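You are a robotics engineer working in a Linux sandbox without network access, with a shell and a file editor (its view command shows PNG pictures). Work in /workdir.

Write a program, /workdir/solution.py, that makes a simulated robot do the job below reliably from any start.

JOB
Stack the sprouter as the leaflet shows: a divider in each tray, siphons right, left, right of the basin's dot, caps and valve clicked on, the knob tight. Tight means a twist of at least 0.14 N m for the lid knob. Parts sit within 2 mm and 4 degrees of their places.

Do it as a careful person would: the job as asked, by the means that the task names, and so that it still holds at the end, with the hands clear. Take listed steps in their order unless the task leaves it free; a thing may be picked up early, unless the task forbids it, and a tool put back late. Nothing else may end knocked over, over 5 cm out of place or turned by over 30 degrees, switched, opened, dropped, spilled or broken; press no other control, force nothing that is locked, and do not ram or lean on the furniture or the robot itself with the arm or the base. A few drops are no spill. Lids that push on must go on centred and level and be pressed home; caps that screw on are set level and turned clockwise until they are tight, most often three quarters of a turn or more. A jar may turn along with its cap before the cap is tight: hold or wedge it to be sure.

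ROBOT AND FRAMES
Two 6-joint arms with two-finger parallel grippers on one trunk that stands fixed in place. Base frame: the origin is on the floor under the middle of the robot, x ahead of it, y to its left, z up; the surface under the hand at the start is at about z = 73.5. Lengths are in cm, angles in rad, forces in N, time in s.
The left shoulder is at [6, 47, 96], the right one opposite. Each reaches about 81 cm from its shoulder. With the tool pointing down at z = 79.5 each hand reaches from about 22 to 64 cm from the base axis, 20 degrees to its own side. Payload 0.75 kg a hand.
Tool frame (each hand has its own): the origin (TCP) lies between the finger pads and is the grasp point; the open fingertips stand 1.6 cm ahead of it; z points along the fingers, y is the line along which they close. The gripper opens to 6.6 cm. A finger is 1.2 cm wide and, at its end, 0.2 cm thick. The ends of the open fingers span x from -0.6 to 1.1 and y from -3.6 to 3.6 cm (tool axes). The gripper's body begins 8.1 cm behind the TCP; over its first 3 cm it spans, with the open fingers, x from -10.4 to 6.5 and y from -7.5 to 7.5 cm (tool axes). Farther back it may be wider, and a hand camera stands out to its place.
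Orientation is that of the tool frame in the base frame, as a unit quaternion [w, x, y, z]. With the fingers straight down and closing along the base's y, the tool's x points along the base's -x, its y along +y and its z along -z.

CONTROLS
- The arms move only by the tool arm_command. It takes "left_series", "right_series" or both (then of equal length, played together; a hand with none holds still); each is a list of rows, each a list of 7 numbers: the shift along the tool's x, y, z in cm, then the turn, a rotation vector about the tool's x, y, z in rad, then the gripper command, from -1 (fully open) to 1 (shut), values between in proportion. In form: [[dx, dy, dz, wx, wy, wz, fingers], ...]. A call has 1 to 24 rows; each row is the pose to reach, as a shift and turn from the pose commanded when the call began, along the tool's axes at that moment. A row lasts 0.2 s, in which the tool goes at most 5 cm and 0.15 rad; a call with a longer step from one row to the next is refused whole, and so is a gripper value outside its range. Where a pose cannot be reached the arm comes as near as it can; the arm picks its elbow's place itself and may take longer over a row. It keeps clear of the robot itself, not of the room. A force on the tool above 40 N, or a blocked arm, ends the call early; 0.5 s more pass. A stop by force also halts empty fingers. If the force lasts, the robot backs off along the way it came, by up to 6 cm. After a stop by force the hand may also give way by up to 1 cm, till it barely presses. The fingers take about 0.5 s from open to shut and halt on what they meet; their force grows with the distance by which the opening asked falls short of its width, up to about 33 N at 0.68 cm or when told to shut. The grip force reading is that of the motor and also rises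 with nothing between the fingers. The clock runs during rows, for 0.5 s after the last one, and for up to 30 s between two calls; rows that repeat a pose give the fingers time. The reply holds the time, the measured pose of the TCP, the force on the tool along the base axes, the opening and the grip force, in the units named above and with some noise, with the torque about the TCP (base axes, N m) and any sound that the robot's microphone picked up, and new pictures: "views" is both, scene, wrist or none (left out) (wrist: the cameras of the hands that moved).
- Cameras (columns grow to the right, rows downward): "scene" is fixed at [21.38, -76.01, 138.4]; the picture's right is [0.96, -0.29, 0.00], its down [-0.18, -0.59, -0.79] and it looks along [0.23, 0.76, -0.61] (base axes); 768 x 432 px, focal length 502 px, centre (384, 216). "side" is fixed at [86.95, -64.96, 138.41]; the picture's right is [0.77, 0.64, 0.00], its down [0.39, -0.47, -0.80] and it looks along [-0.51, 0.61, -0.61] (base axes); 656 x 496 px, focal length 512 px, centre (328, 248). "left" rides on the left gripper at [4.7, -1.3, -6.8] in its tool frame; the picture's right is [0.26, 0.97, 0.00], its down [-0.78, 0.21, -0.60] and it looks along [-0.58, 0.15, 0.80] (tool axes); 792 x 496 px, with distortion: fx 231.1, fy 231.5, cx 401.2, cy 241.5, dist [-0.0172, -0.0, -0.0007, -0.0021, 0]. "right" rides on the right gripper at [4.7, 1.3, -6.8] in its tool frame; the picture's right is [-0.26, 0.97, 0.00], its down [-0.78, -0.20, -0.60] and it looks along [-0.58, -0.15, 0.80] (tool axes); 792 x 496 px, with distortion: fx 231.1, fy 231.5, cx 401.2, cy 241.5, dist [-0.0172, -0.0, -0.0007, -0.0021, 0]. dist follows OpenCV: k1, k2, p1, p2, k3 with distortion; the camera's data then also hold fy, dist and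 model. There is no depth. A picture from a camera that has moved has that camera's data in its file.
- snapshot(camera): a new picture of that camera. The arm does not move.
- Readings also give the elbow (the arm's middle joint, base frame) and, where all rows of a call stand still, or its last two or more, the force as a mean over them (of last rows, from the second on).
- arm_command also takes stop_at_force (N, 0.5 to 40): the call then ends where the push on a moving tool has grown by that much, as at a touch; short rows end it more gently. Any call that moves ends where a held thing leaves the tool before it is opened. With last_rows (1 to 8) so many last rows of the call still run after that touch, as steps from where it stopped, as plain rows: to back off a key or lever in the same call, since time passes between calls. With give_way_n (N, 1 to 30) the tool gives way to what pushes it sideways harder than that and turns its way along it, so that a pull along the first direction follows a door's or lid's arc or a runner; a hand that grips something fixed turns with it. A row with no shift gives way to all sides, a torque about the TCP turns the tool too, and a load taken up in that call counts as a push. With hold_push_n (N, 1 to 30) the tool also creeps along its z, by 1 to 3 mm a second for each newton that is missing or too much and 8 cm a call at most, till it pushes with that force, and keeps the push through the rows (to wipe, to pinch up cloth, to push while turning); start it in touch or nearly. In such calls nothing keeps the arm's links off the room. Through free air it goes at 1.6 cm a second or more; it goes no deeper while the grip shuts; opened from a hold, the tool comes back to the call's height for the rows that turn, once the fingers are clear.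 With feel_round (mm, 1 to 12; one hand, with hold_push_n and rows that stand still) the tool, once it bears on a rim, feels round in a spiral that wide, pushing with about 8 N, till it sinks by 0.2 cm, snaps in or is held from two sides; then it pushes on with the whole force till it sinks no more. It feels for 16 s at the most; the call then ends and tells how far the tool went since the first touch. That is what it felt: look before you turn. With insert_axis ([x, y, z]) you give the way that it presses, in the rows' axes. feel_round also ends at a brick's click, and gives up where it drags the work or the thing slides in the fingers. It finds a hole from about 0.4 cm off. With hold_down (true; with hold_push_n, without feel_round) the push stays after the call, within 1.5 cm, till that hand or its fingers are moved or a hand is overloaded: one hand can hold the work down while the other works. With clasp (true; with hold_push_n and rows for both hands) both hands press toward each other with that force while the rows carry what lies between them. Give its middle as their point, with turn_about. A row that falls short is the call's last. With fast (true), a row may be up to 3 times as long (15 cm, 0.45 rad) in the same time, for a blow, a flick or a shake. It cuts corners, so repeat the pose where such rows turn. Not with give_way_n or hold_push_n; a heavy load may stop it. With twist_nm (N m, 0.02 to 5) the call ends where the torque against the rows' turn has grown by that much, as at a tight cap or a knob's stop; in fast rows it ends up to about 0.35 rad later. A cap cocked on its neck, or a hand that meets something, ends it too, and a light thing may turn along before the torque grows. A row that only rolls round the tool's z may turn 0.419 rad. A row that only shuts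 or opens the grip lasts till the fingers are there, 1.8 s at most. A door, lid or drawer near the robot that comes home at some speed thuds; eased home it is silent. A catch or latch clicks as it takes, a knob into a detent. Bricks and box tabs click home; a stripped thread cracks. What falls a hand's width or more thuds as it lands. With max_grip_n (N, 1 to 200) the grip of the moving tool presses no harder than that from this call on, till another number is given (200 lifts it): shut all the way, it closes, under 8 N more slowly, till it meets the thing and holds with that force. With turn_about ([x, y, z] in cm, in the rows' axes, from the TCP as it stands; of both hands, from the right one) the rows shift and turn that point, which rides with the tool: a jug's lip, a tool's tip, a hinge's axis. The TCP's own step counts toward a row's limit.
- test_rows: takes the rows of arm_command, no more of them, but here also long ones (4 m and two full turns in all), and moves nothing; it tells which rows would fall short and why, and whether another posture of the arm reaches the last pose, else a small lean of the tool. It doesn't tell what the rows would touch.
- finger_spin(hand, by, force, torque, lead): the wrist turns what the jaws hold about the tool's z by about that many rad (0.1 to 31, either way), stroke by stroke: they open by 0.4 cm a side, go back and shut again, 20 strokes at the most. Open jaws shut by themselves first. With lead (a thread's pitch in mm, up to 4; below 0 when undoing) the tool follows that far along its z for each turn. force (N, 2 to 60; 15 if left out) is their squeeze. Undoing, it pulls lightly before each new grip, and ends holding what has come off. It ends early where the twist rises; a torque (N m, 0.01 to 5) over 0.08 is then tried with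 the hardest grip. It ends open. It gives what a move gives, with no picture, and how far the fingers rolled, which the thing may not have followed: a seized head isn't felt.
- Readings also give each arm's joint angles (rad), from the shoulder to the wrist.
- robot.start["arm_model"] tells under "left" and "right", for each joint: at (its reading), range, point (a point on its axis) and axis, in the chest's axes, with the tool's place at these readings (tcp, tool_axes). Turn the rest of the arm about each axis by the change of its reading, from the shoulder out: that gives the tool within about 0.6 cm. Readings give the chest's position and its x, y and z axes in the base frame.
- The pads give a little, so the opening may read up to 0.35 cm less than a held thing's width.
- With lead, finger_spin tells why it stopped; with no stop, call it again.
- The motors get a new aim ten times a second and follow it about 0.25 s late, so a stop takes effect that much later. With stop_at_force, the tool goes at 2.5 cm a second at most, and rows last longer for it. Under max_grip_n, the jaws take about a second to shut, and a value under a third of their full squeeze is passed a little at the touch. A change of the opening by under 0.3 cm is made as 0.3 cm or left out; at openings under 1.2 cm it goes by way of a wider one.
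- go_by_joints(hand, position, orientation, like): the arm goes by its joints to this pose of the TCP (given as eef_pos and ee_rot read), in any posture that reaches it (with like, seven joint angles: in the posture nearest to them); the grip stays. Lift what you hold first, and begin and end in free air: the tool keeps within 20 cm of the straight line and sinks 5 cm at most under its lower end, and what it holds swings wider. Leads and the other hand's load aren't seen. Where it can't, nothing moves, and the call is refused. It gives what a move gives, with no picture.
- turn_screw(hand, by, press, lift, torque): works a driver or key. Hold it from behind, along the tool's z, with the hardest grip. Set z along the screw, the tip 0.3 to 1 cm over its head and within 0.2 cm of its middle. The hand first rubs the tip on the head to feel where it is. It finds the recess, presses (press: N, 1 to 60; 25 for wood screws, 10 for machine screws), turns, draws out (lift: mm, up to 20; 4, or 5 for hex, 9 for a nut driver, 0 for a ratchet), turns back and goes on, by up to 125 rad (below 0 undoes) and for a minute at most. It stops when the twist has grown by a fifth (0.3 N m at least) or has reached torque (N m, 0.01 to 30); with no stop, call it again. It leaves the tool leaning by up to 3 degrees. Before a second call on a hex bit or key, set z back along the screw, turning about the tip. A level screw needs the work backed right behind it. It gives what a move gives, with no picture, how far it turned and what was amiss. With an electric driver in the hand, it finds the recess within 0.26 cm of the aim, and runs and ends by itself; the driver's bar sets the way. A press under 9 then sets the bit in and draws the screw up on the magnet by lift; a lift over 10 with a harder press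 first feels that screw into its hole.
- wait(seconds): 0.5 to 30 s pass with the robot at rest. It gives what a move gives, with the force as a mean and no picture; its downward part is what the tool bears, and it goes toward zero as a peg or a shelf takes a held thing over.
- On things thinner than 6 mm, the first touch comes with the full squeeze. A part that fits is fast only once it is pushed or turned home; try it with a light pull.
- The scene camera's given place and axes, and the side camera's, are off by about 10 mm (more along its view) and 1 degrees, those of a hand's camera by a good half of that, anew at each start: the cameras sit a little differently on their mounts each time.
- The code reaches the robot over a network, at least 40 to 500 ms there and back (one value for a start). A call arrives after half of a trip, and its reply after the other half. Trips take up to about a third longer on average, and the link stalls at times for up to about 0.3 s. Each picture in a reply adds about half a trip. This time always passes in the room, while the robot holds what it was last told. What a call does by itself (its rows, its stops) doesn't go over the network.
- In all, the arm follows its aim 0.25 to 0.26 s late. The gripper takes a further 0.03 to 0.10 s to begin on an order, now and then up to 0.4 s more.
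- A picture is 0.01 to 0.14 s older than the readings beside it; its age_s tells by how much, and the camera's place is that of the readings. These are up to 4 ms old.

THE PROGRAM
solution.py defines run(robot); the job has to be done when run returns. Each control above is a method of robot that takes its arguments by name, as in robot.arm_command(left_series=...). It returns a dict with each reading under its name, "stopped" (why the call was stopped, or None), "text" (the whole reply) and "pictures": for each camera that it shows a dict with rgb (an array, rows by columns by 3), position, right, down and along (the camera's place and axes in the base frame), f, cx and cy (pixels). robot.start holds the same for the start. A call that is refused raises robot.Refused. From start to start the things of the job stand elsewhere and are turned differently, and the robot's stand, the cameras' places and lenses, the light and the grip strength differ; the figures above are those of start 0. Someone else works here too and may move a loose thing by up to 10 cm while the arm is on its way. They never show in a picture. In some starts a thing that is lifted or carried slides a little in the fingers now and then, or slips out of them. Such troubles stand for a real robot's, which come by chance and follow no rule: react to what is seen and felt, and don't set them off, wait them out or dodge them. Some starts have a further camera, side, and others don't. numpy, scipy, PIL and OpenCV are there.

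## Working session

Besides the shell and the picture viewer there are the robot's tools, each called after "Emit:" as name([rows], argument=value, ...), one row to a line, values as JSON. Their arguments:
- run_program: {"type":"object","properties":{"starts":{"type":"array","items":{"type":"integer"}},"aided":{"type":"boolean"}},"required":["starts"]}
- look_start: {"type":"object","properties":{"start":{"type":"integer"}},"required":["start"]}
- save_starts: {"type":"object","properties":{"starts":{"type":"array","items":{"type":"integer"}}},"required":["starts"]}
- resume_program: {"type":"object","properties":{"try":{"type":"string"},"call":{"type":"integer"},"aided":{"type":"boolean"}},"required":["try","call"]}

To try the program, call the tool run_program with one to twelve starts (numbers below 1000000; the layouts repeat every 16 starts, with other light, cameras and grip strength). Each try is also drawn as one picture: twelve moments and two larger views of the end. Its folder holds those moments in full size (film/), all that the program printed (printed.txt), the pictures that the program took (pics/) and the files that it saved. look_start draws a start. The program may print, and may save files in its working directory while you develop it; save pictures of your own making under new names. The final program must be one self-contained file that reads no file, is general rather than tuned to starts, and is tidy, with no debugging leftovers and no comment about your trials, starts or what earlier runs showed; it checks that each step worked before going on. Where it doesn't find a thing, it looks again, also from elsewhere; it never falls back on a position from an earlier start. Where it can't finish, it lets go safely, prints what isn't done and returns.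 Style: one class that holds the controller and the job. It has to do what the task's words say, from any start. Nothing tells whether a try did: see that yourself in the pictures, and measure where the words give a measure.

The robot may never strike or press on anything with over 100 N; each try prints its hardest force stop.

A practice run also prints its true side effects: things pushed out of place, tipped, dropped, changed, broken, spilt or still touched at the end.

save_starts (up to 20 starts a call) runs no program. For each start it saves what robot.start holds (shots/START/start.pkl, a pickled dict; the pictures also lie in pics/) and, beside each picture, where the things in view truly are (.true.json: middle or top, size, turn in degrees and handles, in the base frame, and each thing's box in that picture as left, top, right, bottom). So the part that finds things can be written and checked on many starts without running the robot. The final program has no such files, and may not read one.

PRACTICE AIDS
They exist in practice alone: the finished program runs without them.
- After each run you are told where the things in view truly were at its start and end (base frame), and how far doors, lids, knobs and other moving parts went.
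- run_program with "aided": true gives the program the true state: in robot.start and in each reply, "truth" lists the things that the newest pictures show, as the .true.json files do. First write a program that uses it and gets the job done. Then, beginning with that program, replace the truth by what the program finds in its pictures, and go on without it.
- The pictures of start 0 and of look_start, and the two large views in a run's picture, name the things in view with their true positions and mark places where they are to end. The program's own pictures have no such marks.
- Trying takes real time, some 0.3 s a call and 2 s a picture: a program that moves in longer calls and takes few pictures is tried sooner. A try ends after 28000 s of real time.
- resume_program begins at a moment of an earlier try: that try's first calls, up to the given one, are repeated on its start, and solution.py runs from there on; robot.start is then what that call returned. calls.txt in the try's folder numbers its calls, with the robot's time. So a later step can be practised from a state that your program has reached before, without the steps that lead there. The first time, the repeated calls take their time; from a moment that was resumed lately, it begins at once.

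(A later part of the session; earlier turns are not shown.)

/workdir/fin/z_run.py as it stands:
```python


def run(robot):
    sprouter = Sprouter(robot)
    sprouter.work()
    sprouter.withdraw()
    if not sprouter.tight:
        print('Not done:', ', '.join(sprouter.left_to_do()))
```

Emit:
run_program(starts=[78,94,67,68,69,71,72,74,76,79,89,95], aided=true)

```text
start 78: the program ran to its end; ended at 1386 s after 582 calls; force stops 0; side effects: none; picture: runs/030_start78/film.png
truly, at the start (base frame, cm): sprouter basin middle [47.8, 4.5, 75.5], turned -82.0 degrees; seed tray middle [38.8, 28.8, 76.3], turned -86.0 degrees; tray divider middle [51.7, -30.6, 75.6], turned -100.0 degrees; seed tray middle [33.5, 50.9, 76.1], turned -174.0 degrees; tray divider middle [51.2, -34.1, 75.6], turned -100.0 degrees; seed tray middle [53.7, 29.8, 76.3], turned -86.0 degrees; tray divider middle [50.6, -37.5, 75.6], turned -100.0 degrees; water tank middle [46.9, 51.7, 76.6], turned -177.0 degrees; sprouter lid middle [54.0, -17.5, 76.1], turned 81.0 degrees; siphon cap middle [43.1, -15.5, 75.5], turned -100.0 degrees; siphon cap middle [42.4, -23.3, 75.3], turned -62.0 degrees; siphon cap middle [41.0, -27.8, 75.3], turned -8.0 degrees; drip valve middle [38.0, -23.1, 75.5], turned 97.0 degrees; lid knob middle [35.4, -32.5, 75.9], turned 151.0 degrees; sprouter parts board middle [45.9, -26.1, 74.4], turned -100.0 degrees; sprouter parts board middle [45.8, 36.6, 74.0], turned -86.0 degrees
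truly, at the end (base frame, cm): sprouter basin middle [32.4, -2.0, 75.5], turned -89.0 degrees; seed tray middle [32.4, -2.0, 78.8], turned -89.0 degrees; tray divider middle [32.4, -2.0, 78.7], turned 91.0 degrees; seed tray middle [32.4, -2.1, 85.0], turned -89.0 degrees; tray divider middle [32.4, -2.0, 81.8], turned 91.0 degrees; seed tray middle [32.4, -2.0, 81.9], turned 91.0 degrees; tray divider middle [32.5, -2.1, 84.9], turned -89.0 degrees; water tank middle [32.4, -2.1, 88.6], turned -89.0 degrees; sprouter lid middle [32.4, -2.1, 92.0], turned -90.0 degrees; siphon cap middle [32.5, -4.8, 78.6], turned -97.0 degrees; siphon cap middle [32.4, 0.8, 81.7], turned 51.0 degrees; siphon cap middle [32.5, -4.9, 84.8], turned 6.0 degrees; drip valve middle [32.4, -2.1, 88.3], turned 102.0 degrees; lid knob middle [32.4, -2.1, 94.1], turned -179.0 degrees; sprouter parts board middle [45.8, 36.6, 74.0], turned -86.0 degrees; sprouter parts board middle [45.9, -26.1, 74.4], turned -100.0 degrees

start 94: the program ran to its end; ended at 1330 s after 597 calls; force stops 0; side effects: none; picture: runs/030_start94/film.png
truly, at the start (base frame, cm): sprouter basin middle [47.8, 4.5, 75.5], turned -82.0 degrees; seed tray middle [38.8, 28.8, 76.3], turned -86.0 degrees; tray divider middle [51.7, -30.7, 75.6], turned -100.0 degrees; seed tray middle [33.5, 50.9, 76.1], turned -174.0 degrees; tray divider middle [51.1, -34.1, 75.6], turned -100.0 degrees; seed tray middle [53.7, 29.8, 76.3], turned -86.0 degrees; tray divider middle [50.6, -37.6, 75.6], turned -100.0 degrees; water tank middle [46.9, 51.7, 76.6], turned -178.0 degrees; sprouter lid middle [53.9, -17.5, 76.1], turned 81.0 degrees; siphon cap middle [43.1, -15.5, 75.5], turned -100.0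 degrees; siphon cap middle [42.4, -23.4, 75.3], turned -62.0 degrees; siphon cap middle [41.0, -27.8, 75.3], turned -8.0 degrees; drip valve middle [38.0, -23.1, 75.5], turned 97.0 degrees; lid knob middle [35.4, -32.6, 75.9], turned 151.0 degrees; sprouter parts board middle [45.9, -26.1, 74.4], turned -100.0 degrees; sprouter parts board middle [45.8, 36.6, 74.0], turned -86.0 degrees
truly, at the end (base frame, cm): sprouter basin middle [32.0, -2.4, 75.5], turned -90.0 degrees; seed tray middle [32.1, -2.4, 78.8], turned -90.0 degrees; tray divider middle [32.1, -2.4, 78.7], turned 90.0 degrees; seed tray middle [32.1, -2.4, 85.0], turned -91.0 degrees; tray divider middle [32.1, -2.4, 81.8], turned -90.0 degrees; seed tray middle [32.1, -2.4, 81.9], turned 90.0 degrees; tray divider middle [32.1, -2.5, 84.9], turned -91.0 degrees; water tank middle [32.1, -2.5, 88.6], turned -1.0 degrees; sprouter lid middle [32.1, -2.5, 92.0], turned 178.0 degrees; siphon cap middle [32.1, -5.2, 78.6], turned -130.0 degrees; siphon cap middle [32.1, 0.4, 81.7], turned -76.0 degrees; siphon cap middle [32.1, -5.2, 84.8], turned -98.0 degrees; drip valve middle [32.1, -2.4, 88.3], turned 17.0 degrees; lid knob middle [32.1, -2.5, 94.1], turned 179.0 degrees; sprouter parts board middle [45.8, 36.6, 74.0], turned -86.0 degrees; sprouter parts board middle [45.9, -26.1, 74.4], turned -100.0 degrees
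Mishap: the arm was stopped
Mishap: the tray is not where it was
Mishap: the tray is not where it was

start 67: the program ran to its end; ended at 1415 s after 528 calls; force stops 0; side effects: none; picture: runs/030_start67/film.png
truly, at the start (base frame, cm): sprouter basin middle [48.7, -5.6, 75.5], turned -106.0 degrees; seed tray middle [41.6, 18.9, 76.3], turned -81.0 degrees; tray divider middle [53.4, -36.9, 75.6], turned -85.0 degrees; seed tray middle [38.9, 34.7, 76.3], turned 93.0 degrees; tray divider middle [53.7, -40.4, 75.6], turned -85.0 degrees; seed tray middle [56.4, 21.2, 76.3], turned -81.0 degrees; tray divider middle [54.0, -43.9, 75.6], turned -85.0 degrees; water tank middle [54.7, 43.5, 76.6], turned -113.0 degrees; sprouter lid middle [57.9, -28.3, 76.1], turned -83.0 degrees; siphon cap middle [41.2, -24.4, 75.5], turned -85.0 degrees; siphon cap middle [41.7, -29.4, 75.5], turned -85.0 degrees; siphon cap middle [39.5, -33.9, 75.3], turned -139.0 degrees; drip valve middle [31.2, -29.8, 75.5], turned -154.0 degrees; lid knob middle [35.9, -42.6, 75.9], turned -66.0 degrees; sprouter parts board middle [46.6, -34.0, 74.4], turned -85.0 degrees; sprouter parts board middle [47.9, 27.3, 74.0], turned -81.0 degrees
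truly, at the end (base frame, cm): sprouter basin middle [32.0, -1.7, 75.5], turned -91.0 degrees; seed tray middle [32.0, -1.7, 78.8], turned -91.0 degrees; tray divider middle [32.0, -1.6, 78.7], turned 89.0 degrees; seed tray middle [32.0, -1.6, 85.0], turned -92.0 degrees; tray divider middle [32.0, -1.6, 81.8], turned -91.0 degrees; seed tray middle [32.0, -1.6, 81.9], turned 89.0 degrees; tray divider middle [32.0, -1.7, 84.9], turned 88.0 degrees; water tank middle [32.0, -1.6, 88.6], turned 178.0 degrees; sprouter lid middle [32.0, -1.6, 92.0], turned 178.0 degrees; siphon cap middle [31.9, -4.5, 78.6], turned 126.0 degrees; siphon cap middle [32.0, 1.1, 81.7], turned 127.0 degrees; siphon cap middle [31.9, -4.4, 84.8], turned 162.0 degrees; drip valve middle [32.0, -1.6, 88.3], turned 130.0 degrees; lid knob middle [32.0, -1.6, 94.1], turned -159.0 degrees; sprouter parts board middle [46.6, -34.0, 74.4], turned -85.0 degrees; sprouter parts board middle [47.9, 27.3, 74.0], turned -81.0 degrees
Mishap: the cap is not where it was

start 68: the program ran to its end; ended at 1147 s after 514 calls; force stops 0; side effects: none; picture: runs/030_start68/film.png
truly, at the start (base frame, cm): sprouter basin middle [46.1, 2.2, 75.5], turned -79.0 degrees; seed tray middle [40.3, 25.3, 76.3], turned -86.0 degrees; tray divider middle [52.0, -30.5, 75.6], turned -94.0 degrees; seed tray middle [34.9, 47.2, 76.1], turned 5.0 degrees; tray divider middle [51.8, -33.9, 75.6], turned -94.0 degrees; seed tray middle [55.2, 26.3, 76.3], turned -86.0 degrees; tray divider middle [51.5, -37.4, 75.6], turned -94.0 degrees; water tank middle [55.3, 44.5, 76.8], turned 30.0 degrees; sprouter lid middle [50.4, -21.3, 76.1], turned -178.0 degrees; siphon cap middle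 [42.1, -16.2, 75.5], turned -94.0 degrees; siphon cap middle [41.7, -21.2, 75.5], turned -94.0 degrees; siphon cap middle [41.3, -26.1, 75.5], turned -94.0 degrees; drip valve middle [37.7, -13.2, 75.5], turned -173.0 degrees; lid knob middle [37.0, -25.6, 75.9], turned 166.0 degrees; sprouter parts board middle [45.8, -26.5, 74.4], turned -94.0 degrees
truly, at the end (base frame, cm): sprouter basin middle [32.9, -2.1, 75.5], turned -88.0 degrees; seed tray middle [32.9, -2.0, 78.8], turned -88.0 degrees; tray divider middle [33.0, -2.0, 78.7], turned -88.0 degrees; seed tray middle [33.0, -2.0, 85.0], turned -89.0 degrees; tray divider middle [33.0, -2.0, 81.8], turned -88.0 degrees; seed tray middle [33.0, -2.0, 81.9], turned 92.0 degrees; tray divider middle [33.0, -2.0, 84.9], turned 91.0 degrees; water tank middle [33.0, -2.0, 88.6], turned -179.0 degrees; sprouter lid middle [33.0, -2.0, 92.0], turned -179.0 degrees; siphon cap middle [33.0, -4.8, 78.6], turned -122.0 degrees; siphon cap middle [32.9, 0.8, 81.7], turned 58.0 degrees; siphon cap middle [33.0, -4.8, 84.8], turned -122.0 degrees; drip valve middle [33.0, -1.9, 88.3], turned -8.0 degrees; lid knob middle [33.0, -2.0, 94.1], turned -40.0 degrees; sprouter parts board middle [47.3, 33.1, 74.0], turned -86.0 degrees; sprouter parts board middle [45.8, -26.5, 74.4], turned -94.0 degrees
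Mishap: the lid is not where it was

start 69: the program ran to its end; ended at 1252 s after 546 calls; force stops 0; side effects: none; picture: runs/030_start69/film.png
truly, at the start (base frame, cm): sprouter basin middle [47.7, -7.5, 75.5], turned -89.0 degrees; seed tray middle [36.9, 19.9, 76.3], turned -94.0 degrees; tray divider middle [52.6, -40.0, 75.6], turned -87.0 degrees; seed tray middle [36.5, 42.9, 76.1], turned -17.0 degrees; tray divider middle [52.8, -43.5, 75.6], turned -87.0 degrees; seed tray middle [51.9, 18.8, 76.3], turned -94.0 degrees; tray divider middle [53.0, -47.0, 75.6], turned -87.0 degrees; water tank middle [56.8, 38.6, 76.8], turned -77.0 degrees; sprouter lid middle [51.9, -23.4, 76.1], turned -148.0 degrees; siphon cap middle [37.0, -26.2, 75.3], turned -145.0 degrees; siphon cap middle [40.1, -30.9, 75.3], turned 11.0 degrees; siphon cap middle [41.5, -37.0, 75.5], turned -87.0 degrees; drip valve middle [35.1, -29.8, 75.9], turned -87.0 degrees; lid knob middle [34.0, -43.8, 75.9], turned 47.0 degrees; sprouter parts board middle [46.0, -36.8, 74.4], turned -87.0 degrees; sprouter parts board middle [45.0, 26.6, 74.0], turned -94.0 degrees
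truly, at the end (base frame, cm): sprouter basin middle [33.4, -2.2, 75.5], turned -92.0 degrees; seed tray middle [33.4, -2.2, 78.8], turned -92.0 degrees; tray divider middle [33.4, -2.2, 78.7], turned 88.0 degrees; seed tray middle [33.5, -2.1, 85.0], turned -93.0 degrees; tray divider middle [33.5, -2.1, 81.8], turned -93.0 degrees; seed tray middle [33.4, -2.2, 81.9], turned 88.0 degrees; tray divider middle [33.5, -2.1, 84.9], turned 87.0 degrees; water tank middle [33.5, -2.1, 88.6], turned 177.0 degrees; sprouter lid middle [33.5, -2.1, 92.0], turned -94.0 degrees; siphon cap middle [33.3, -4.9, 84.8], turned -35.0 degrees; siphon cap middle [33.3, -5.0, 78.6], turned 105.0 degrees; siphon cap middle [33.6, 0.6, 81.7], turned -59.0 degrees; drip valve middle [33.5, -2.1, 88.3], turned -61.0 degrees; lid knob middle [33.5, -2.1, 94.1], turned 74.0 degrees; sprouter parts board middle [46.0, -36.8, 74.4], turned -87.0 degrees; sprouter parts board middle [45.0, 26.6, 74.0], turned -94.0 degrees
Mishap: the basin is not where it was
Mishap: the cap is not where it was

start 71: the program ran to its end; ended at 1157 s after 532 calls; force stops 0; side effects: none; picture: runs/030_start71/film.png
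truly, at the start (base frame, cm): sprouter basin middle [47.4, -1.1, 75.5], turned -90.0 degrees; seed tray middle [37.7, 24.5, 76.3], turned -94.0 degrees; tray divider middle [52.5, -35.5, 75.6], turned -90.0 degrees; seed tray middle [35.7, 47.3, 76.1], turned 156.0 degrees; tray divider middle [52.5, -39.0, 75.6], turned -90.0 degrees; seed tray middle [52.6, 23.5, 76.3], turned -94.0 degrees; tray divider middle [52.5, -42.5, 75.6], turned -90.0 degrees; water tank middle [56.2, 45.1, 76.7], turned 142.0 degrees; sprouter lid middle [55.5, -17.1, 76.0], turned 135.0 degrees; siphon cap middle [41.5, -22.0, 75.5], turned -90.0 degrees; siphon cap middle [41.5, -27.0, 75.5], turned -90.0 degrees; siphon cap middle [42.0, -35.2, 75.3], turned 13.0 degrees; drip valve middle [32.7, -22.1, 75.5], turned -138.0 degrees; lid knob middle [32.9, -34.2, 75.9], turned -81.0 degrees; sprouter parts board middle [46.0, -32.0, 74.4], turned -90.0 degrees; sprouter parts board middle [45.7, 31.2, 74.0], turned -94.0 degrees
truly, at the end (base frame, cm): sprouter basin middle [33.4, -2.5, 75.5], turned -93.0 degrees; seed tray middle [33.4, -2.5, 78.8], turned -93.0 degrees; tray divider middle [33.5, -2.4, 78.7], turned -93.0 degrees; seed tray middle [33.5, -2.4, 85.0], turned -94.0 degrees; tray divider middle [33.5, -2.5, 81.8], turned -93.0 degrees; seed tray middle [33.5, -2.4, 81.9], turned 87.0 degrees; tray divider middle [33.5, -2.4, 84.9], turned -93.0 degrees; water tank middle [33.5, -2.4, 88.6], turned 86.0 degrees; sprouter lid middle [33.5, -2.4, 92.0], turned 176.0 degrees; siphon cap middle [33.3, -5.3, 78.6], turned -33.0 degrees; siphon cap middle [33.6, 0.4, 81.7], turned -152.0 degrees; siphon cap middle [33.3, -5.2, 84.8], turned 60.0 degrees; drip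 valve middle [33.5, -2.4, 88.3], turned 15.0 degrees; lid knob middle [33.5, -2.4, 94.1], turned -145.0 degrees; sprouter parts board middle [45.7, 31.2, 74.0], turned -94.0 degrees; sprouter parts board middle [46.0, -32.0, 74.4], turned -90.0 degrees

start 72: the program ran to its end; ended at 2370 s after 710 calls; force stops 0; side effects: none; picture: runs/030_start72/film.png
truly, at the start (base frame, cm): sprouter basin middle [52.5, 8.9, 75.5], turned -92.0 degrees; seed tray middle [45.1, 31.4, 76.3], turned -77.0 degrees; tray divider middle [55.4, -22.4, 75.6], turned -86.0 degrees; seed tray middle [41.8, 45.6, 76.3], turned -77.0 degrees; tray divider middle [55.6, -25.8, 75.6], turned -86.0 degrees; seed tray middle [59.7, 34.9, 76.3], turned -77.0 degrees; tray divider middle [55.8, -29.3, 75.6], turned -86.0 degrees; water tank middle [58.4, 54.6, 76.8], turned 153.0 degrees; sprouter lid middle [59.4, -7.0, 76.1], turned 110.0 degrees; siphon cap middle [43.8, -6.8, 75.3], turned 5.0 degrees; siphon cap middle [43.8, -14.6, 75.5], turned -86.0 degrees; siphon cap middle [44.1, -19.6, 75.5], turned -86.0 degrees; drip valve middle [33.4, -15.8, 75.5], turned -151.0 degrees; lid knob middle [38.6, -19.4, 75.9], turned -112.0 degrees; sprouter parts board middle [48.6, -19.3, 74.4], turned -86.0 degrees; sprouter parts board middle [50.8, 40.3, 74.0], turned -77.0 degrees
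truly, at the end (base frame, cm): sprouter basin middle [37.1, 5.0, 75.5], turned -96.0 degrees; seed tray middle [37.2, 5.1, 78.8], turned -96.0 degrees; tray divider middle [37.2, 5.0, 78.7], turned -96.0 degrees; seed tray middle [41.8, 45.6, 76.3], turned -77.0 degrees; tray divider middle [35.0, -6.6, 75.2], turned -84.0 degrees; seed tray middle [35.0, -8.2, 76.3], turned -91.0 degrees; tray divider middle [55.8, -29.3, 75.6], turned -86.0 degrees; water tank middle [58.4, 54.6, 76.8], turned 153.0 degrees; sprouter lid middle [59.4, -7.0, 76.1], turned 110.0 degrees; siphon cap middle [39.1, -24.6, 75.5], turned -63.0 degrees; siphon cap middle [36.9, 2.3, 78.6], turned 90.0 degrees; siphon cap middle [35.0, -11.0, 76.1], turned 123.0 degrees; drip valve middle [43.8, -28.0, 75.9], turned -49.0 degrees; lid knob middle [39.7, -37.4, 74.9], turned -142.0 degrees; sprouter parts board middle [50.8, 40.3, 74.0], turned -77.0 degrees; sprouter parts board middle [48.6, -19.3, 74.4], turned -86.0 degrees
Mishap: the cap is not where it was
Mishap: the divider does not sit in its place
Mishap: the tray is not where it was
Mishap: the tray is not where it was
Mishap: the tray is not where it was
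Mishap: the tray is not where it was
Mishap: the tray is not where it was
Mishap: the tray is not where it was
Mishap: the tray is not where it was
Mishap: the divider is not where it was
Mishap: the divider has moved
Mishap: the divider is not where it was
Mishap: the divider is not where it was

start 74: the program ran to its end; ended at 1178 s after 524 calls; force stops 0; side effects: none; picture: runs/030_start74/film.png
truly, at the start (base frame, cm): sprouter basin middle [48.5, -0.9, 75.5], turned -117.0 degrees; seed tray middle [39.3, 18.7, 76.3], turned -81.0 degrees; tray divider middle [50.0, -36.7, 75.6], turned -92.0 degrees; seed tray middle [39.1, 38.5, 76.3], turned -84.0 degrees; tray divider middle [49.9, -40.2, 75.6], turned -92.0 degrees; seed tray middle [54.1, 21.0, 76.3], turned -81.0 degrees; tray divider middle [49.8, -43.7, 75.6], turned -92.0 degrees; water tank middle [54.7, 37.3, 76.8], turned 124.0 degrees; sprouter lid middle [48.2, -26.6, 76.1], turned -174.0 degrees; siphon cap middle [38.4, -20.5, 75.3], turned 42.0 degrees; siphon cap middle [38.3, -28.3, 75.3], turned -96.0 degrees; siphon cap middle [39.1, -32.9, 75.5], turned -92.0 degrees; drip valve middle [34.4, -20.9, 75.5], turned -44.0 degrees; lid knob middle [29.6, -34.2, 75.9], turned 85.0 degrees; sprouter parts board middle [43.6, -33.1, 74.4], turned -92.0 degrees; sprouter parts board middle [45.5, 27.1, 74.0], turned -81.0 degrees
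truly, at the end (base frame, cm): sprouter basin middle [33.8, -2.2, 75.5], turned -93.0 degrees; seed tray middle [33.8, -2.1, 78.8], turned -93.0 degrees; tray divider middle [33.8, -2.1, 78.7], turned 87.0 degrees; seed tray middle [33.9, -2.1, 85.0], turned -93.0 degrees; seed tray middle [33.8, -2.1, 81.9], turned 87.0 degrees; water tank middle [33.9, -2.1, 88.6], turned 86.0 degrees; sprouter lid middle [33.9, -2.1, 92.0], turned 176.0 degrees; siphon cap middle [33.7, -4.9, 84.8], turned 62.0 degrees; siphon cap middle [33.7, -4.9, 78.6], turned -164.0 degrees; siphon cap middle [34.0, 0.7, 81.7], turned -123.0 degrees; drip valve middle [33.9, -2.1, 88.3], turned 98.0 degrees; lid knob middle [33.9, -2.1, 94.1], turned -69.0 degrees; sprouter parts board middle [43.6, -33.1, 74.4], turned -92.0 degrees; sprouter parts board middle [45.5, 27.1, 74.0], turned -81.0 degrees

start 76: the program ran to its end; ended at 1131 s after 488 calls; force stops 0; side effects: none; picture: runs/030_start76/film.png
truly, at the start (base frame, cm): sprouter basin middle [48.5, 2.2, 75.5], turned -86.0 degrees; seed tray middle [40.1, 25.9, 76.3], turned -88.0 degrees; tray divider middle [52.3, -33.0, 75.6], turned -87.0 degrees; seed tray middle [39.3, 44.1, 76.3], turned 126.0 degrees; tray divider middle [52.5, -36.5, 75.6], turned -87.0 degrees; seed tray middle [55.1, 26.4, 76.3], turned -88.0 degrees; tray divider middle [52.7, -40.0, 75.6], turned -87.0 degrees; water tank middle [62.9, 42.0, 76.7], turned 162.0 degrees; sprouter lid middle [55.2, -22.4, 76.1], turned 82.0 degrees; siphon cap middle [40.5, -20.2, 75.5], turned -87.0 degrees; siphon cap middle [40.8, -25.2, 75.5], turned -87.0 degrees; siphon cap middle [41.1, -30.2, 75.5], turned -87.0 degrees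; drip valve middle [27.4, -25.3, 74.5], turned -180.0 degrees; lid knob middle [38.1, -37.8, 75.9], turned 59.0 degrees; sprouter parts board middle [45.6, -29.9, 74.4], turned -87.0 degrees
truly, at the end (base frame, cm): sprouter basin middle [33.1, -1.7, 75.5], turned -88.0 degrees; seed tray middle [33.1, -1.7, 78.8], turned -88.0 degrees; tray divider middle [33.1, -1.7, 78.7], turned 92.0 degrees; seed tray middle [33.1, -1.7, 85.0], turned -88.0 degrees; tray divider middle [33.2, -1.7, 81.8], turned -88.0 degrees; seed tray middle [33.1, -1.7, 81.9], turned 92.0 degrees; tray divider middle [33.2, -1.7, 84.9], turned 92.0 degrees; water tank middle [33.1, -1.7, 88.6], turned 91.0 degrees; sprouter lid middle [33.1, -1.7, 92.0], turned 91.0 degrees; drip valve middle [33.1, -1.7, 88.3], turned -62.0 degrees; lid knob middle [33.1, -1.7, 94.1], turned -150.0 degrees; sprouter parts board middle [47.3, 33.4, 74.0], turned -88.0 degrees; sprouter parts board middle [45.6, -29.9, 74.4], turned -87.0 degrees
Mishap: the tank is not where it was

start 79: the program ran to its end; ended at 1353 s after 621 calls; force stops 0; side effects: none; picture: runs/030_start79/film.png
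truly, at the start (base frame, cm): sprouter basin middle [48.5, 3.3, 75.5], turned -98.0 degrees; seed tray middle [37.6, 28.7, 76.3], turned -97.0 degrees; tray divider middle [51.8, -28.8, 75.6], turned -100.0 degrees; seed tray middle [42.8, 47.7, 76.3], turned -88.0 degrees; tray divider middle [51.2, -32.3, 75.6], turned -100.0 degrees; seed tray middle [52.5, 27.0, 76.3], turned -97.0 degrees; tray divider middle [50.6, -35.7, 75.6], turned -100.0 degrees; water tank middle [63.6, 42.3, 76.6], turned 145.0 degrees; sprouter lid middle [57.1, -19.9, 76.1], turned -81.0 degrees; siphon cap middle [43.9, -11.6, 75.3], turned 142.0 degrees; siphon cap middle [40.4, -20.0, 75.3], turned -22.0 degrees; siphon cap middle [41.6, -23.4, 75.5], turned -100.0 degrees; drip valve middle [30.3, -13.8, 74.9], turned 166.0 degrees; lid knob middle [30.0, -22.9, 74.9], turned 0.0 degrees; sprouter parts board middle [46.0, -24.2, 74.4], turned -100.0 degrees; sprouter parts board middle [45.9, 35.1, 74.0], turned -97.0 degrees
truly, at the end (base frame, cm): sprouter basin middle [32.8, -0.1, 75.5], turned -89.0 degrees; seed tray middle [32.8, -0.1, 78.8], turned -89.0 degrees; tray divider middle [32.9, 0.0, 78.7], turned -89.0 degrees; seed tray middle [32.9, 0.0, 85.0], turned -89.0 degrees; tray divider middle [32.9, 0.0, 81.8], turned -89.0 degrees; seed tray middle [32.9, 0.0, 81.9], turned 91.0 degrees; tray divider middle [32.9, 0.0, 84.9], turned 91.0 degrees; water tank middle [32.9, 0.0, 88.6], turned -179.0 degrees; sprouter lid middle [32.9, 0.0, 92.0], turned 1.0 degrees; siphon cap middle [32.9, -2.8, 84.8], turned -45.0 degrees; siphon cap middle [32.9, -2.9, 78.6], turned 125.0 degrees; siphon cap middle [32.8, 2.8, 81.7], turned 51.0 degrees; drip valve middle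 [32.9, 0.0, 88.3], turned -78.0 degrees; lid knob middle [32.9, 0.0, 94.1], turned 126.0 degrees; sprouter parts board middle [45.9, 35.1, 74.0], turned -97.0 degrees; sprouter parts board middle [46.0, -24.3, 74.4], turned -100.0 degrees
Mishap: the cap cannot be taken as it seems to lie

start 89: the program ran to its end; ended at 1310 s after 590 calls; force stops 0; side effects: none; picture: runs/030_start89/film.png
truly, at the start (base frame, cm): sprouter basin middle [48.7, 5.0, 75.5], turned -72.0 degrees; seed tray middle [36.5, 25.8, 76.3], turned -95.0 degrees; tray divider middle [53.5, -31.3, 75.6], turned -76.0 degrees; seed tray middle [34.7, 43.7, 76.3], turned 179.0 degrees; tray divider middle [54.3, -34.7, 75.6], turned -76.0 degrees; seed tray middle [51.5, 24.6, 76.3], turned -95.0 degrees; tray divider middle [55.2, -38.1, 75.6], turned -76.0 degrees; water tank middle [56.3, 47.2, 76.6], turned 22.0 degrees; sprouter lid middle [48.8, -13.0, 75.9], turned 41.0 degrees; siphon cap middle [37.7, -20.5, 75.3], turned 6.0 degrees; siphon cap middle [33.7, -23.5, 75.3], turned 35.0 degrees; siphon cap middle [40.8, -32.1, 75.3], turned 53.0 degrees; drip valve middle [26.6, -21.3, 74.5], turned -162.0 degrees; lid knob middle [32.4, -30.1, 75.9], turned 77.0 degrees; sprouter parts board middle [46.4, -29.5, 74.4], turned -76.0 degrees; sprouter parts board middle [44.6, 32.5, 74.0], turned -95.0 degrees
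truly, at the end (base frame, cm): sprouter basin middle [33.4, -1.1, 75.5], turned -87.0 degrees; seed tray middle [33.4, -1.1, 78.8], turned -87.0 degrees; tray divider middle [33.4, -1.0, 78.7], turned 93.0 degrees; seed tray middle [33.4, -1.0, 85.0], turned -88.0 degrees; tray divider middle [33.4, -1.0, 81.8], turned 93.0 degrees; seed tray middle [33.4, -1.0, 81.9], turned 93.0 degrees; tray divider middle [33.4, -1.0, 84.9], turned 92.0 degrees; water tank middle [33.4, -1.0, 88.6], turned -178.0 degrees; sprouter lid middle [33.4, -1.0, 92.0], turned -89.0 degrees; siphon cap middle [33.5, -3.9, 78.6], turned 48.0 degrees; siphon cap middle [33.5, -3.8, 84.8], turned -19.0 degrees; siphon cap middle [33.3, 1.8, 81.7], turned -91.0 degrees; drip valve middle [33.4, -1.0, 88.3], turned -161.0 degrees; lid knob middle [33.4, -1.0, 94.1], turned -163.0 degrees; sprouter parts board middle [44.6, 32.5, 74.0], turned -95.0 degrees; sprouter parts board middle [46.4, -29.5, 74.4], turned -76.0 degrees
Mishap: the divider does not sit in its place

start 95: the program ran to its end; ended at 1214 s after 566 calls; force stops 0; side effects: none; picture: runs/030_start95/film.png
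truly, at the start (base frame, cm): sprouter basin middle [48.5, 3.3, 75.5], turned -98.0 degrees; seed tray middle [37.6, 28.7, 76.3], turned -97.0 degrees; tray divider middle [51.8, -28.8, 75.6], turned -100.0 degrees; seed tray middle [42.8, 47.7, 76.3], turned -88.0 degrees; tray divider middle [51.2, -32.3, 75.6], turned -100.0 degrees; seed tray middle [52.5, 27.0, 76.3], turned -97.0 degrees; tray divider middle [50.6, -35.7, 75.6], turned -100.0 degrees; water tank middle [63.6, 42.3, 76.6], turned 145.0 degrees; sprouter lid middle [57.1, -19.9, 76.1], turned -81.0 degrees; siphon cap middle [43.9, -11.6, 75.3], turned 142.0 degrees; siphon cap middle [40.4, -20.0, 75.3], turned -22.0 degrees; siphon cap middle [41.6, -23.4, 75.5], turned -100.0 degrees; drip valve middle [30.3, -13.8, 74.9], turned 166.0 degrees; lid knob middle [30.0, -22.9, 74.9], turned 0.0 degrees; sprouter parts board middle [46.0, -24.2, 74.4], turned -100.0 degrees; sprouter parts board middle [45.9, 35.1, 74.0], turned -97.0 degrees
truly, at the end (base frame, cm): sprouter basin middle [32.2, -0.2, 75.5], turned -88.0 degrees; seed tray middle [32.2, -0.2, 78.8], turned -89.0 degrees; tray divider middle [32.2, -0.2, 78.7], turned -89.0 degrees; seed tray middle [32.1, -0.2, 85.0], turned -90.0 degrees; tray divider middle [32.2, -0.2, 81.8], turned -89.0 degrees; seed tray middle [32.2, -0.2, 81.9], turned 91.0 degrees; tray divider middle [32.2, -0.1, 84.9], turned 90.0 degrees; water tank middle [32.1, -0.2, 88.6], turned -180.0 degrees; sprouter lid middle [32.1, -0.1, 92.0], turned 0.0 degrees; siphon cap middle [32.2, -3.0, 84.8], turned 151.0 degrees; siphon cap middle [32.2, -3.0, 78.6], turned 116.0 degrees; siphon cap middle [32.1, 2.6, 81.7], turned 110.0 degrees; drip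 valve middle [32.1, -0.2, 88.3], turned -77.0 degrees; lid knob middle [32.1, -0.1, 94.1], turned -175.0 degrees; sprouter parts board middle [45.9, 35.1, 74.0], turned -97.0 degrees; sprouter parts board middle [46.0, -24.3, 74.4], turned -100.0 degrees
```

```bash
cd /workdir && n=$(grep -n "does not sit" runs/030_start72/dbg.txt | head -1 | cut -d: -f1); sed -n "$((n-14)),$((n+46))p" runs/030_start72/dbg.txt | cut -c1-210; echo; grep -B7 -A3 "does not sit" runs/030_start89/dbg.txt | cut -c1-200
```

```text
260   fit tray/2 0.74 seen 1.1: 0.1 -0.1 -0.1 0 0 0
260   est-true [-3.8 -0.1 -1.6] base [37.1, 3.1, 81.9] 91.0 0
260   hover -0.8 3.9 39.4 1.6 0.9 0.2
263   in False 1.3 2.9 12.2 -0.7 0.1 0.5 F [-8.4, -11.1, 22.2]
266   fit tray/2 0.64 seen 1.5: -0.2 1 0.5 0 0 -0.3
266   hold w 0.17 0.62 seen 0.4: 0.7 0 -1.5 0 11.3 0
268   hold w 0.17 0.68 seen 0.4: 0.9 0 2.7 0 4.2 0
268   fit tray/2 0.76 seen 1.0: 0.4 -0.2 -0.6 0 0 0
268   est-true [-2.9 -0.5 -2.3] base [37.1, 3.1, 81.9] 91.0 0
268   hover 1.1 2.5 32.7 1.3 -4.5 -0.3
271   in True -1.4 1.5 2.1 -0.6 -3.6 0.1 F [-2.8, -3.1, 9.8]
276   fit divider/2 0.67 seen 1.9: 1.2 1.1 5.1 -0.3 -4.9 0.1
276   fit tray/2 0.59 seen 1.6: 0.4 1 0.3 0 0 0
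276   SEAT divider 0.8 0.1 4.8 -0.3 -4.9 0.1 [0.  0.1 0.4] -180.0 5
276 MISHAP Mishap('the divider does not sit in its place')
281   fit divider/2 0.68 seen 2.0: 0.8 0.8 -1.5 -0.2 -0.4 0.1
281 GRAB divider left [37.4  3.6 82.1] lean 7 to [37.3  3.5 81.8]
284   fit divider/1 0.72 seen 0.6: 3 0 -0.7 0.2 0.3 -0.2
285   miss -0.3 -0.5 0 -0.2 0.1 0
287   hold w 0.17 0.63 seen 0.4: -2.4 0 -0.2 0 0.4 0
290   fit tray/2 0.10 seen 1.8: 5.8 -0.6 0.7 -3.6 1.9 -1.3
290 MISHAP Mishap('the tray is not where it was')
291   > heard: thud
292   hold w 0.17 0.89 seen 0.5: 4.6 0 0.7 0 0.2 0
301   fit tray/3 0.23 seen 3.0: -0.4 1.4 -0.4 -1.9 1.1 -0.1
301 SEARCH tray False [37.3  3.5 81.9] [0. 0. 1.] [([37.1, 3.2, 78.8], 0), ([41.8, 45.6, 76.3], 0), ([36.5, -5.7, 79.8], 50)]
307   fit tray/6 0.18 seen 6.0: -8.7 7.5 -11.5 -1.3 5.1 -0.5
307 SEARCH tray False [37.3  3.5 81.9] [0. 0. 1.] [([37.1, 3.2, 78.8], 0), ([41.8, 45.6, 76.3], 0), ([36.5, -5.7, 79.8], 50)]
311   fit tray/9 0.15 seen 7.6: -0.7 11.9 -4.6 -1.9 0.5 -0.1
311 SEARCH tray False [37.3  3.5 81.9] [0. 0. 1.] [([37.1, 3.2, 78.8], 0), ([41.8, 45.6, 76.3], 0), ([36.5, -5.7, 79.8], 50)]
318   fit tray/9 0.14 seen 6.1: -5 9.6 -9.1 -6 0.8 -1.3
318 SEARCH tray False [37.3  3.5 81.9] [0. 0. 1.] [([37.1, 3.2, 78.8], 0), ([41.8, 45.6, 76.3], 0), ([36.5, -5.7, 79.8], 50)]
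324   fit tray/9 0.13 seen 4.4: -7.8 3.8 3.4 0 3.9 -1.6
324 SEARCH tray False [37.3  3.5 81.9] [0. 0. 1.] [([37.1, 3.2, 78.8], 0), ([41.8, 45.6, 76.3], 0), ([36.5, -5.7, 79.8], 50)]
330   fit tray/9 0.27 seen 5.1: 0.3 -2 -22.5 -8.8 0.1 -0.1
330 SEARCH tray False [37.3  3.5 81.9] [0. 0. 1.] [([37.1, 3.2, 78.8], 0), ([41.8, 45.6, 76.3], 0), ([36.5, -5.7, 79.8], 50)]
335   fit tray/9 0.24 seen 3.8: 1.4 -1.4 -22.4 -8.5 -0.6 0.9
335 SEARCH tray False [37.3  3.5 81.9] [0. 0. 1.] [([37.1, 3.2, 78.8], 0), ([41.8, 45.6, 76.3], 0), ([36.5, -5.7, 79.8], 50)]
339   fit tray/9 0.16 seen 2.5: 10.9 -1.6 -5.8 1.7 2.8 -3.3
339 SEARCH tray False [37.3  3.5 81.9] [0. 0. 1.] [([37.1, 3.2, 78.8], 0), ([41.8, 45.6, 76.3], 0), ([36.5, -5.7, 79.8], 50)]
343   fit tray/9 0.26 seen 1.5: 9.2 -13.4 -11.9 -9.2 2.6 6.2
343 SEARCH tray True [36.9 -6.8 82.2] [ 0.06 -0.14  0.99] [([37.1, 3.2, 78.8], 0), ([41.8, 45.6, 76.3], 0), ([36.5, -5.7, 79.8], 50)]
346   fit knob/2 0.37 seen 2.0: -0.2 0.2 -0.1 1.3
346   orient knob 0.24 turned 0
346 GRAB knob right [ 38.8 -19.1  75.8] lean 0 to [ 40.  -37.2  74.9]
349   fit knob/1 0.42 seen 1.0: -0.7 -1.1 0.5 0
350   miss 0.1 0.2 0 -0.1 0.2 -0.1
352   hold w 3.04 0.37 seen 0.8: 1 0 -1.6 0 0.9 0
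353   hold w 3.04 0.35 seen 0.8: -0.1 0 -0.3 0 -0.7 0
361   fit divider/2 0.58 seen 2.0: 1.4 -0.7 -7.6 1.5 0.6 0.1
361 GRAB divider right [37.6  3.4 81.4] lean 17 to [36.9 -6.8 82.1]
363   fit divider/1 0.74 seen 1.0: 0.3 0.9 0.7 2.4 0.2 0.2
366   miss -0.4 0 0.8 0 0 0.1
368   hold w 0.17 0.55 seen 0.4: -0.7 0 1.4 0.1 -2.5 0
370   fit tray/2 0.14 seen 1.7: 1.8 -1.1 -4.3 -2.9 1.5 0.3
370 MISHAP Mishap('the tray is not where it was')
371   hold w 0.17 0.55 seen 0.4: 0.6 0 0.1 0 -0.6 0
380   fit tray/3 0.25 seen 3.0: -2.7 3.6 2.2 -2.1 -1.6 -5.9
380 SEARCH tray False [36.9 -6.8 82.2] [ 0.06 -0.14  0.99] [([37.1, 3.2, 78.8], 0), ([41.8, 45.6, 76.3], 0), ([36.5, -5.7, 79.8], 50)]
384   fit tray/6 0.23 seen 5.9: -2.6 0.4 -6.5 0.3 -2.1 -6.3
384 SEARCH tray False [36.9 -6.8 82.2] [ 0.06 -0.14  0.99] [([37.1, 3.2, 78.8], 0), ([41.8, 45.6, 76.3], 0), ([36.5, -5.7, 79.8], 50)]

354   fit tray/2 0.74 seen 1.2: -0.1 0 -0.1 0 0 0
354   est-true [ 0.8  0.  -1. ] base [33.4, -1.0, 85.0] -87.0 0
354   hover 0.8 3 37 1.3 -0.6 0.1
360   in True 0.3 0 -1.6 -0.4 0.4 -0.1 F [-6.4, -9.3, 5.5]
365   fit divider/2 0.51 seen 2.0: 0.8 -3.1 5.3 2.1 -2.4 -1.5
365   fit tray/2 0.57 seen 1.5: -0.9 -1 -0.3 0 0.1 -0.1
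365   SEAT divider 1.7 -2.2 5.5 2.1 -2.5 -1.4 [ 0.   0.  -0.1] 180.0 0
365 MISHAP Mishap('the divider does not sit in its place')
368   fit divider/2 0.63 seen 1.8: -0.2 3.3 -6.1 -2.1 2.5 1.4
368 GRAB divider right [32.9 -1.3 84.9] lean 12 to [32.8 -1.4 84.9]
371   fit divider/1 0.63 seen 1.0: -5 0 -3.2 0 0 0.1
```

```bash
cd /workdir; ls; wc -l src/*.py fin/*.py; ls runs | tail -20; cat dev/build.sh dev/x.sh
```

```text
__pycache__
dev
exp
fin
pics
runs
shots
show_true.py
solution.py
src
src_old15
src_v19
src_v22
src_v24
src_v26
src_v27
src_v29
start0
v
  175 src/a_head.py
  225 src/b_shapes.py
  207 src/c_see.py
  156 src/d_find.py
  227 src/e_move.py
  167 src/f_plan.py
   76 src/g_start.py
  278 src/h_handle.py
  248 src/i_job.py
    8 fin/z_run.py
 1767 total
029_start70
029_start73
029_start77
029_start78
029_start80
029_start81
029_start86
029_start91
030_start67
030_start68
030_start69
030_start71
030_start72
030_start74
030_start76
030_start78
030_start79
030_start89
030_start94
030_start95
#!/bin/sh
cd /workdir; if [ -n "$1" ]; then cat src/*.py dev/harness.py $1 > solution.py; else cat src/*.py fin/z_run.py > solution.py; fi; python3 -m py_compile solution.py && wc -l solution.py
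#!/bin/sh
cd /workdir; cat exp/x.py exp/$1.py > /tmp/e.py; dev/build.sh /tmp/e.py
```

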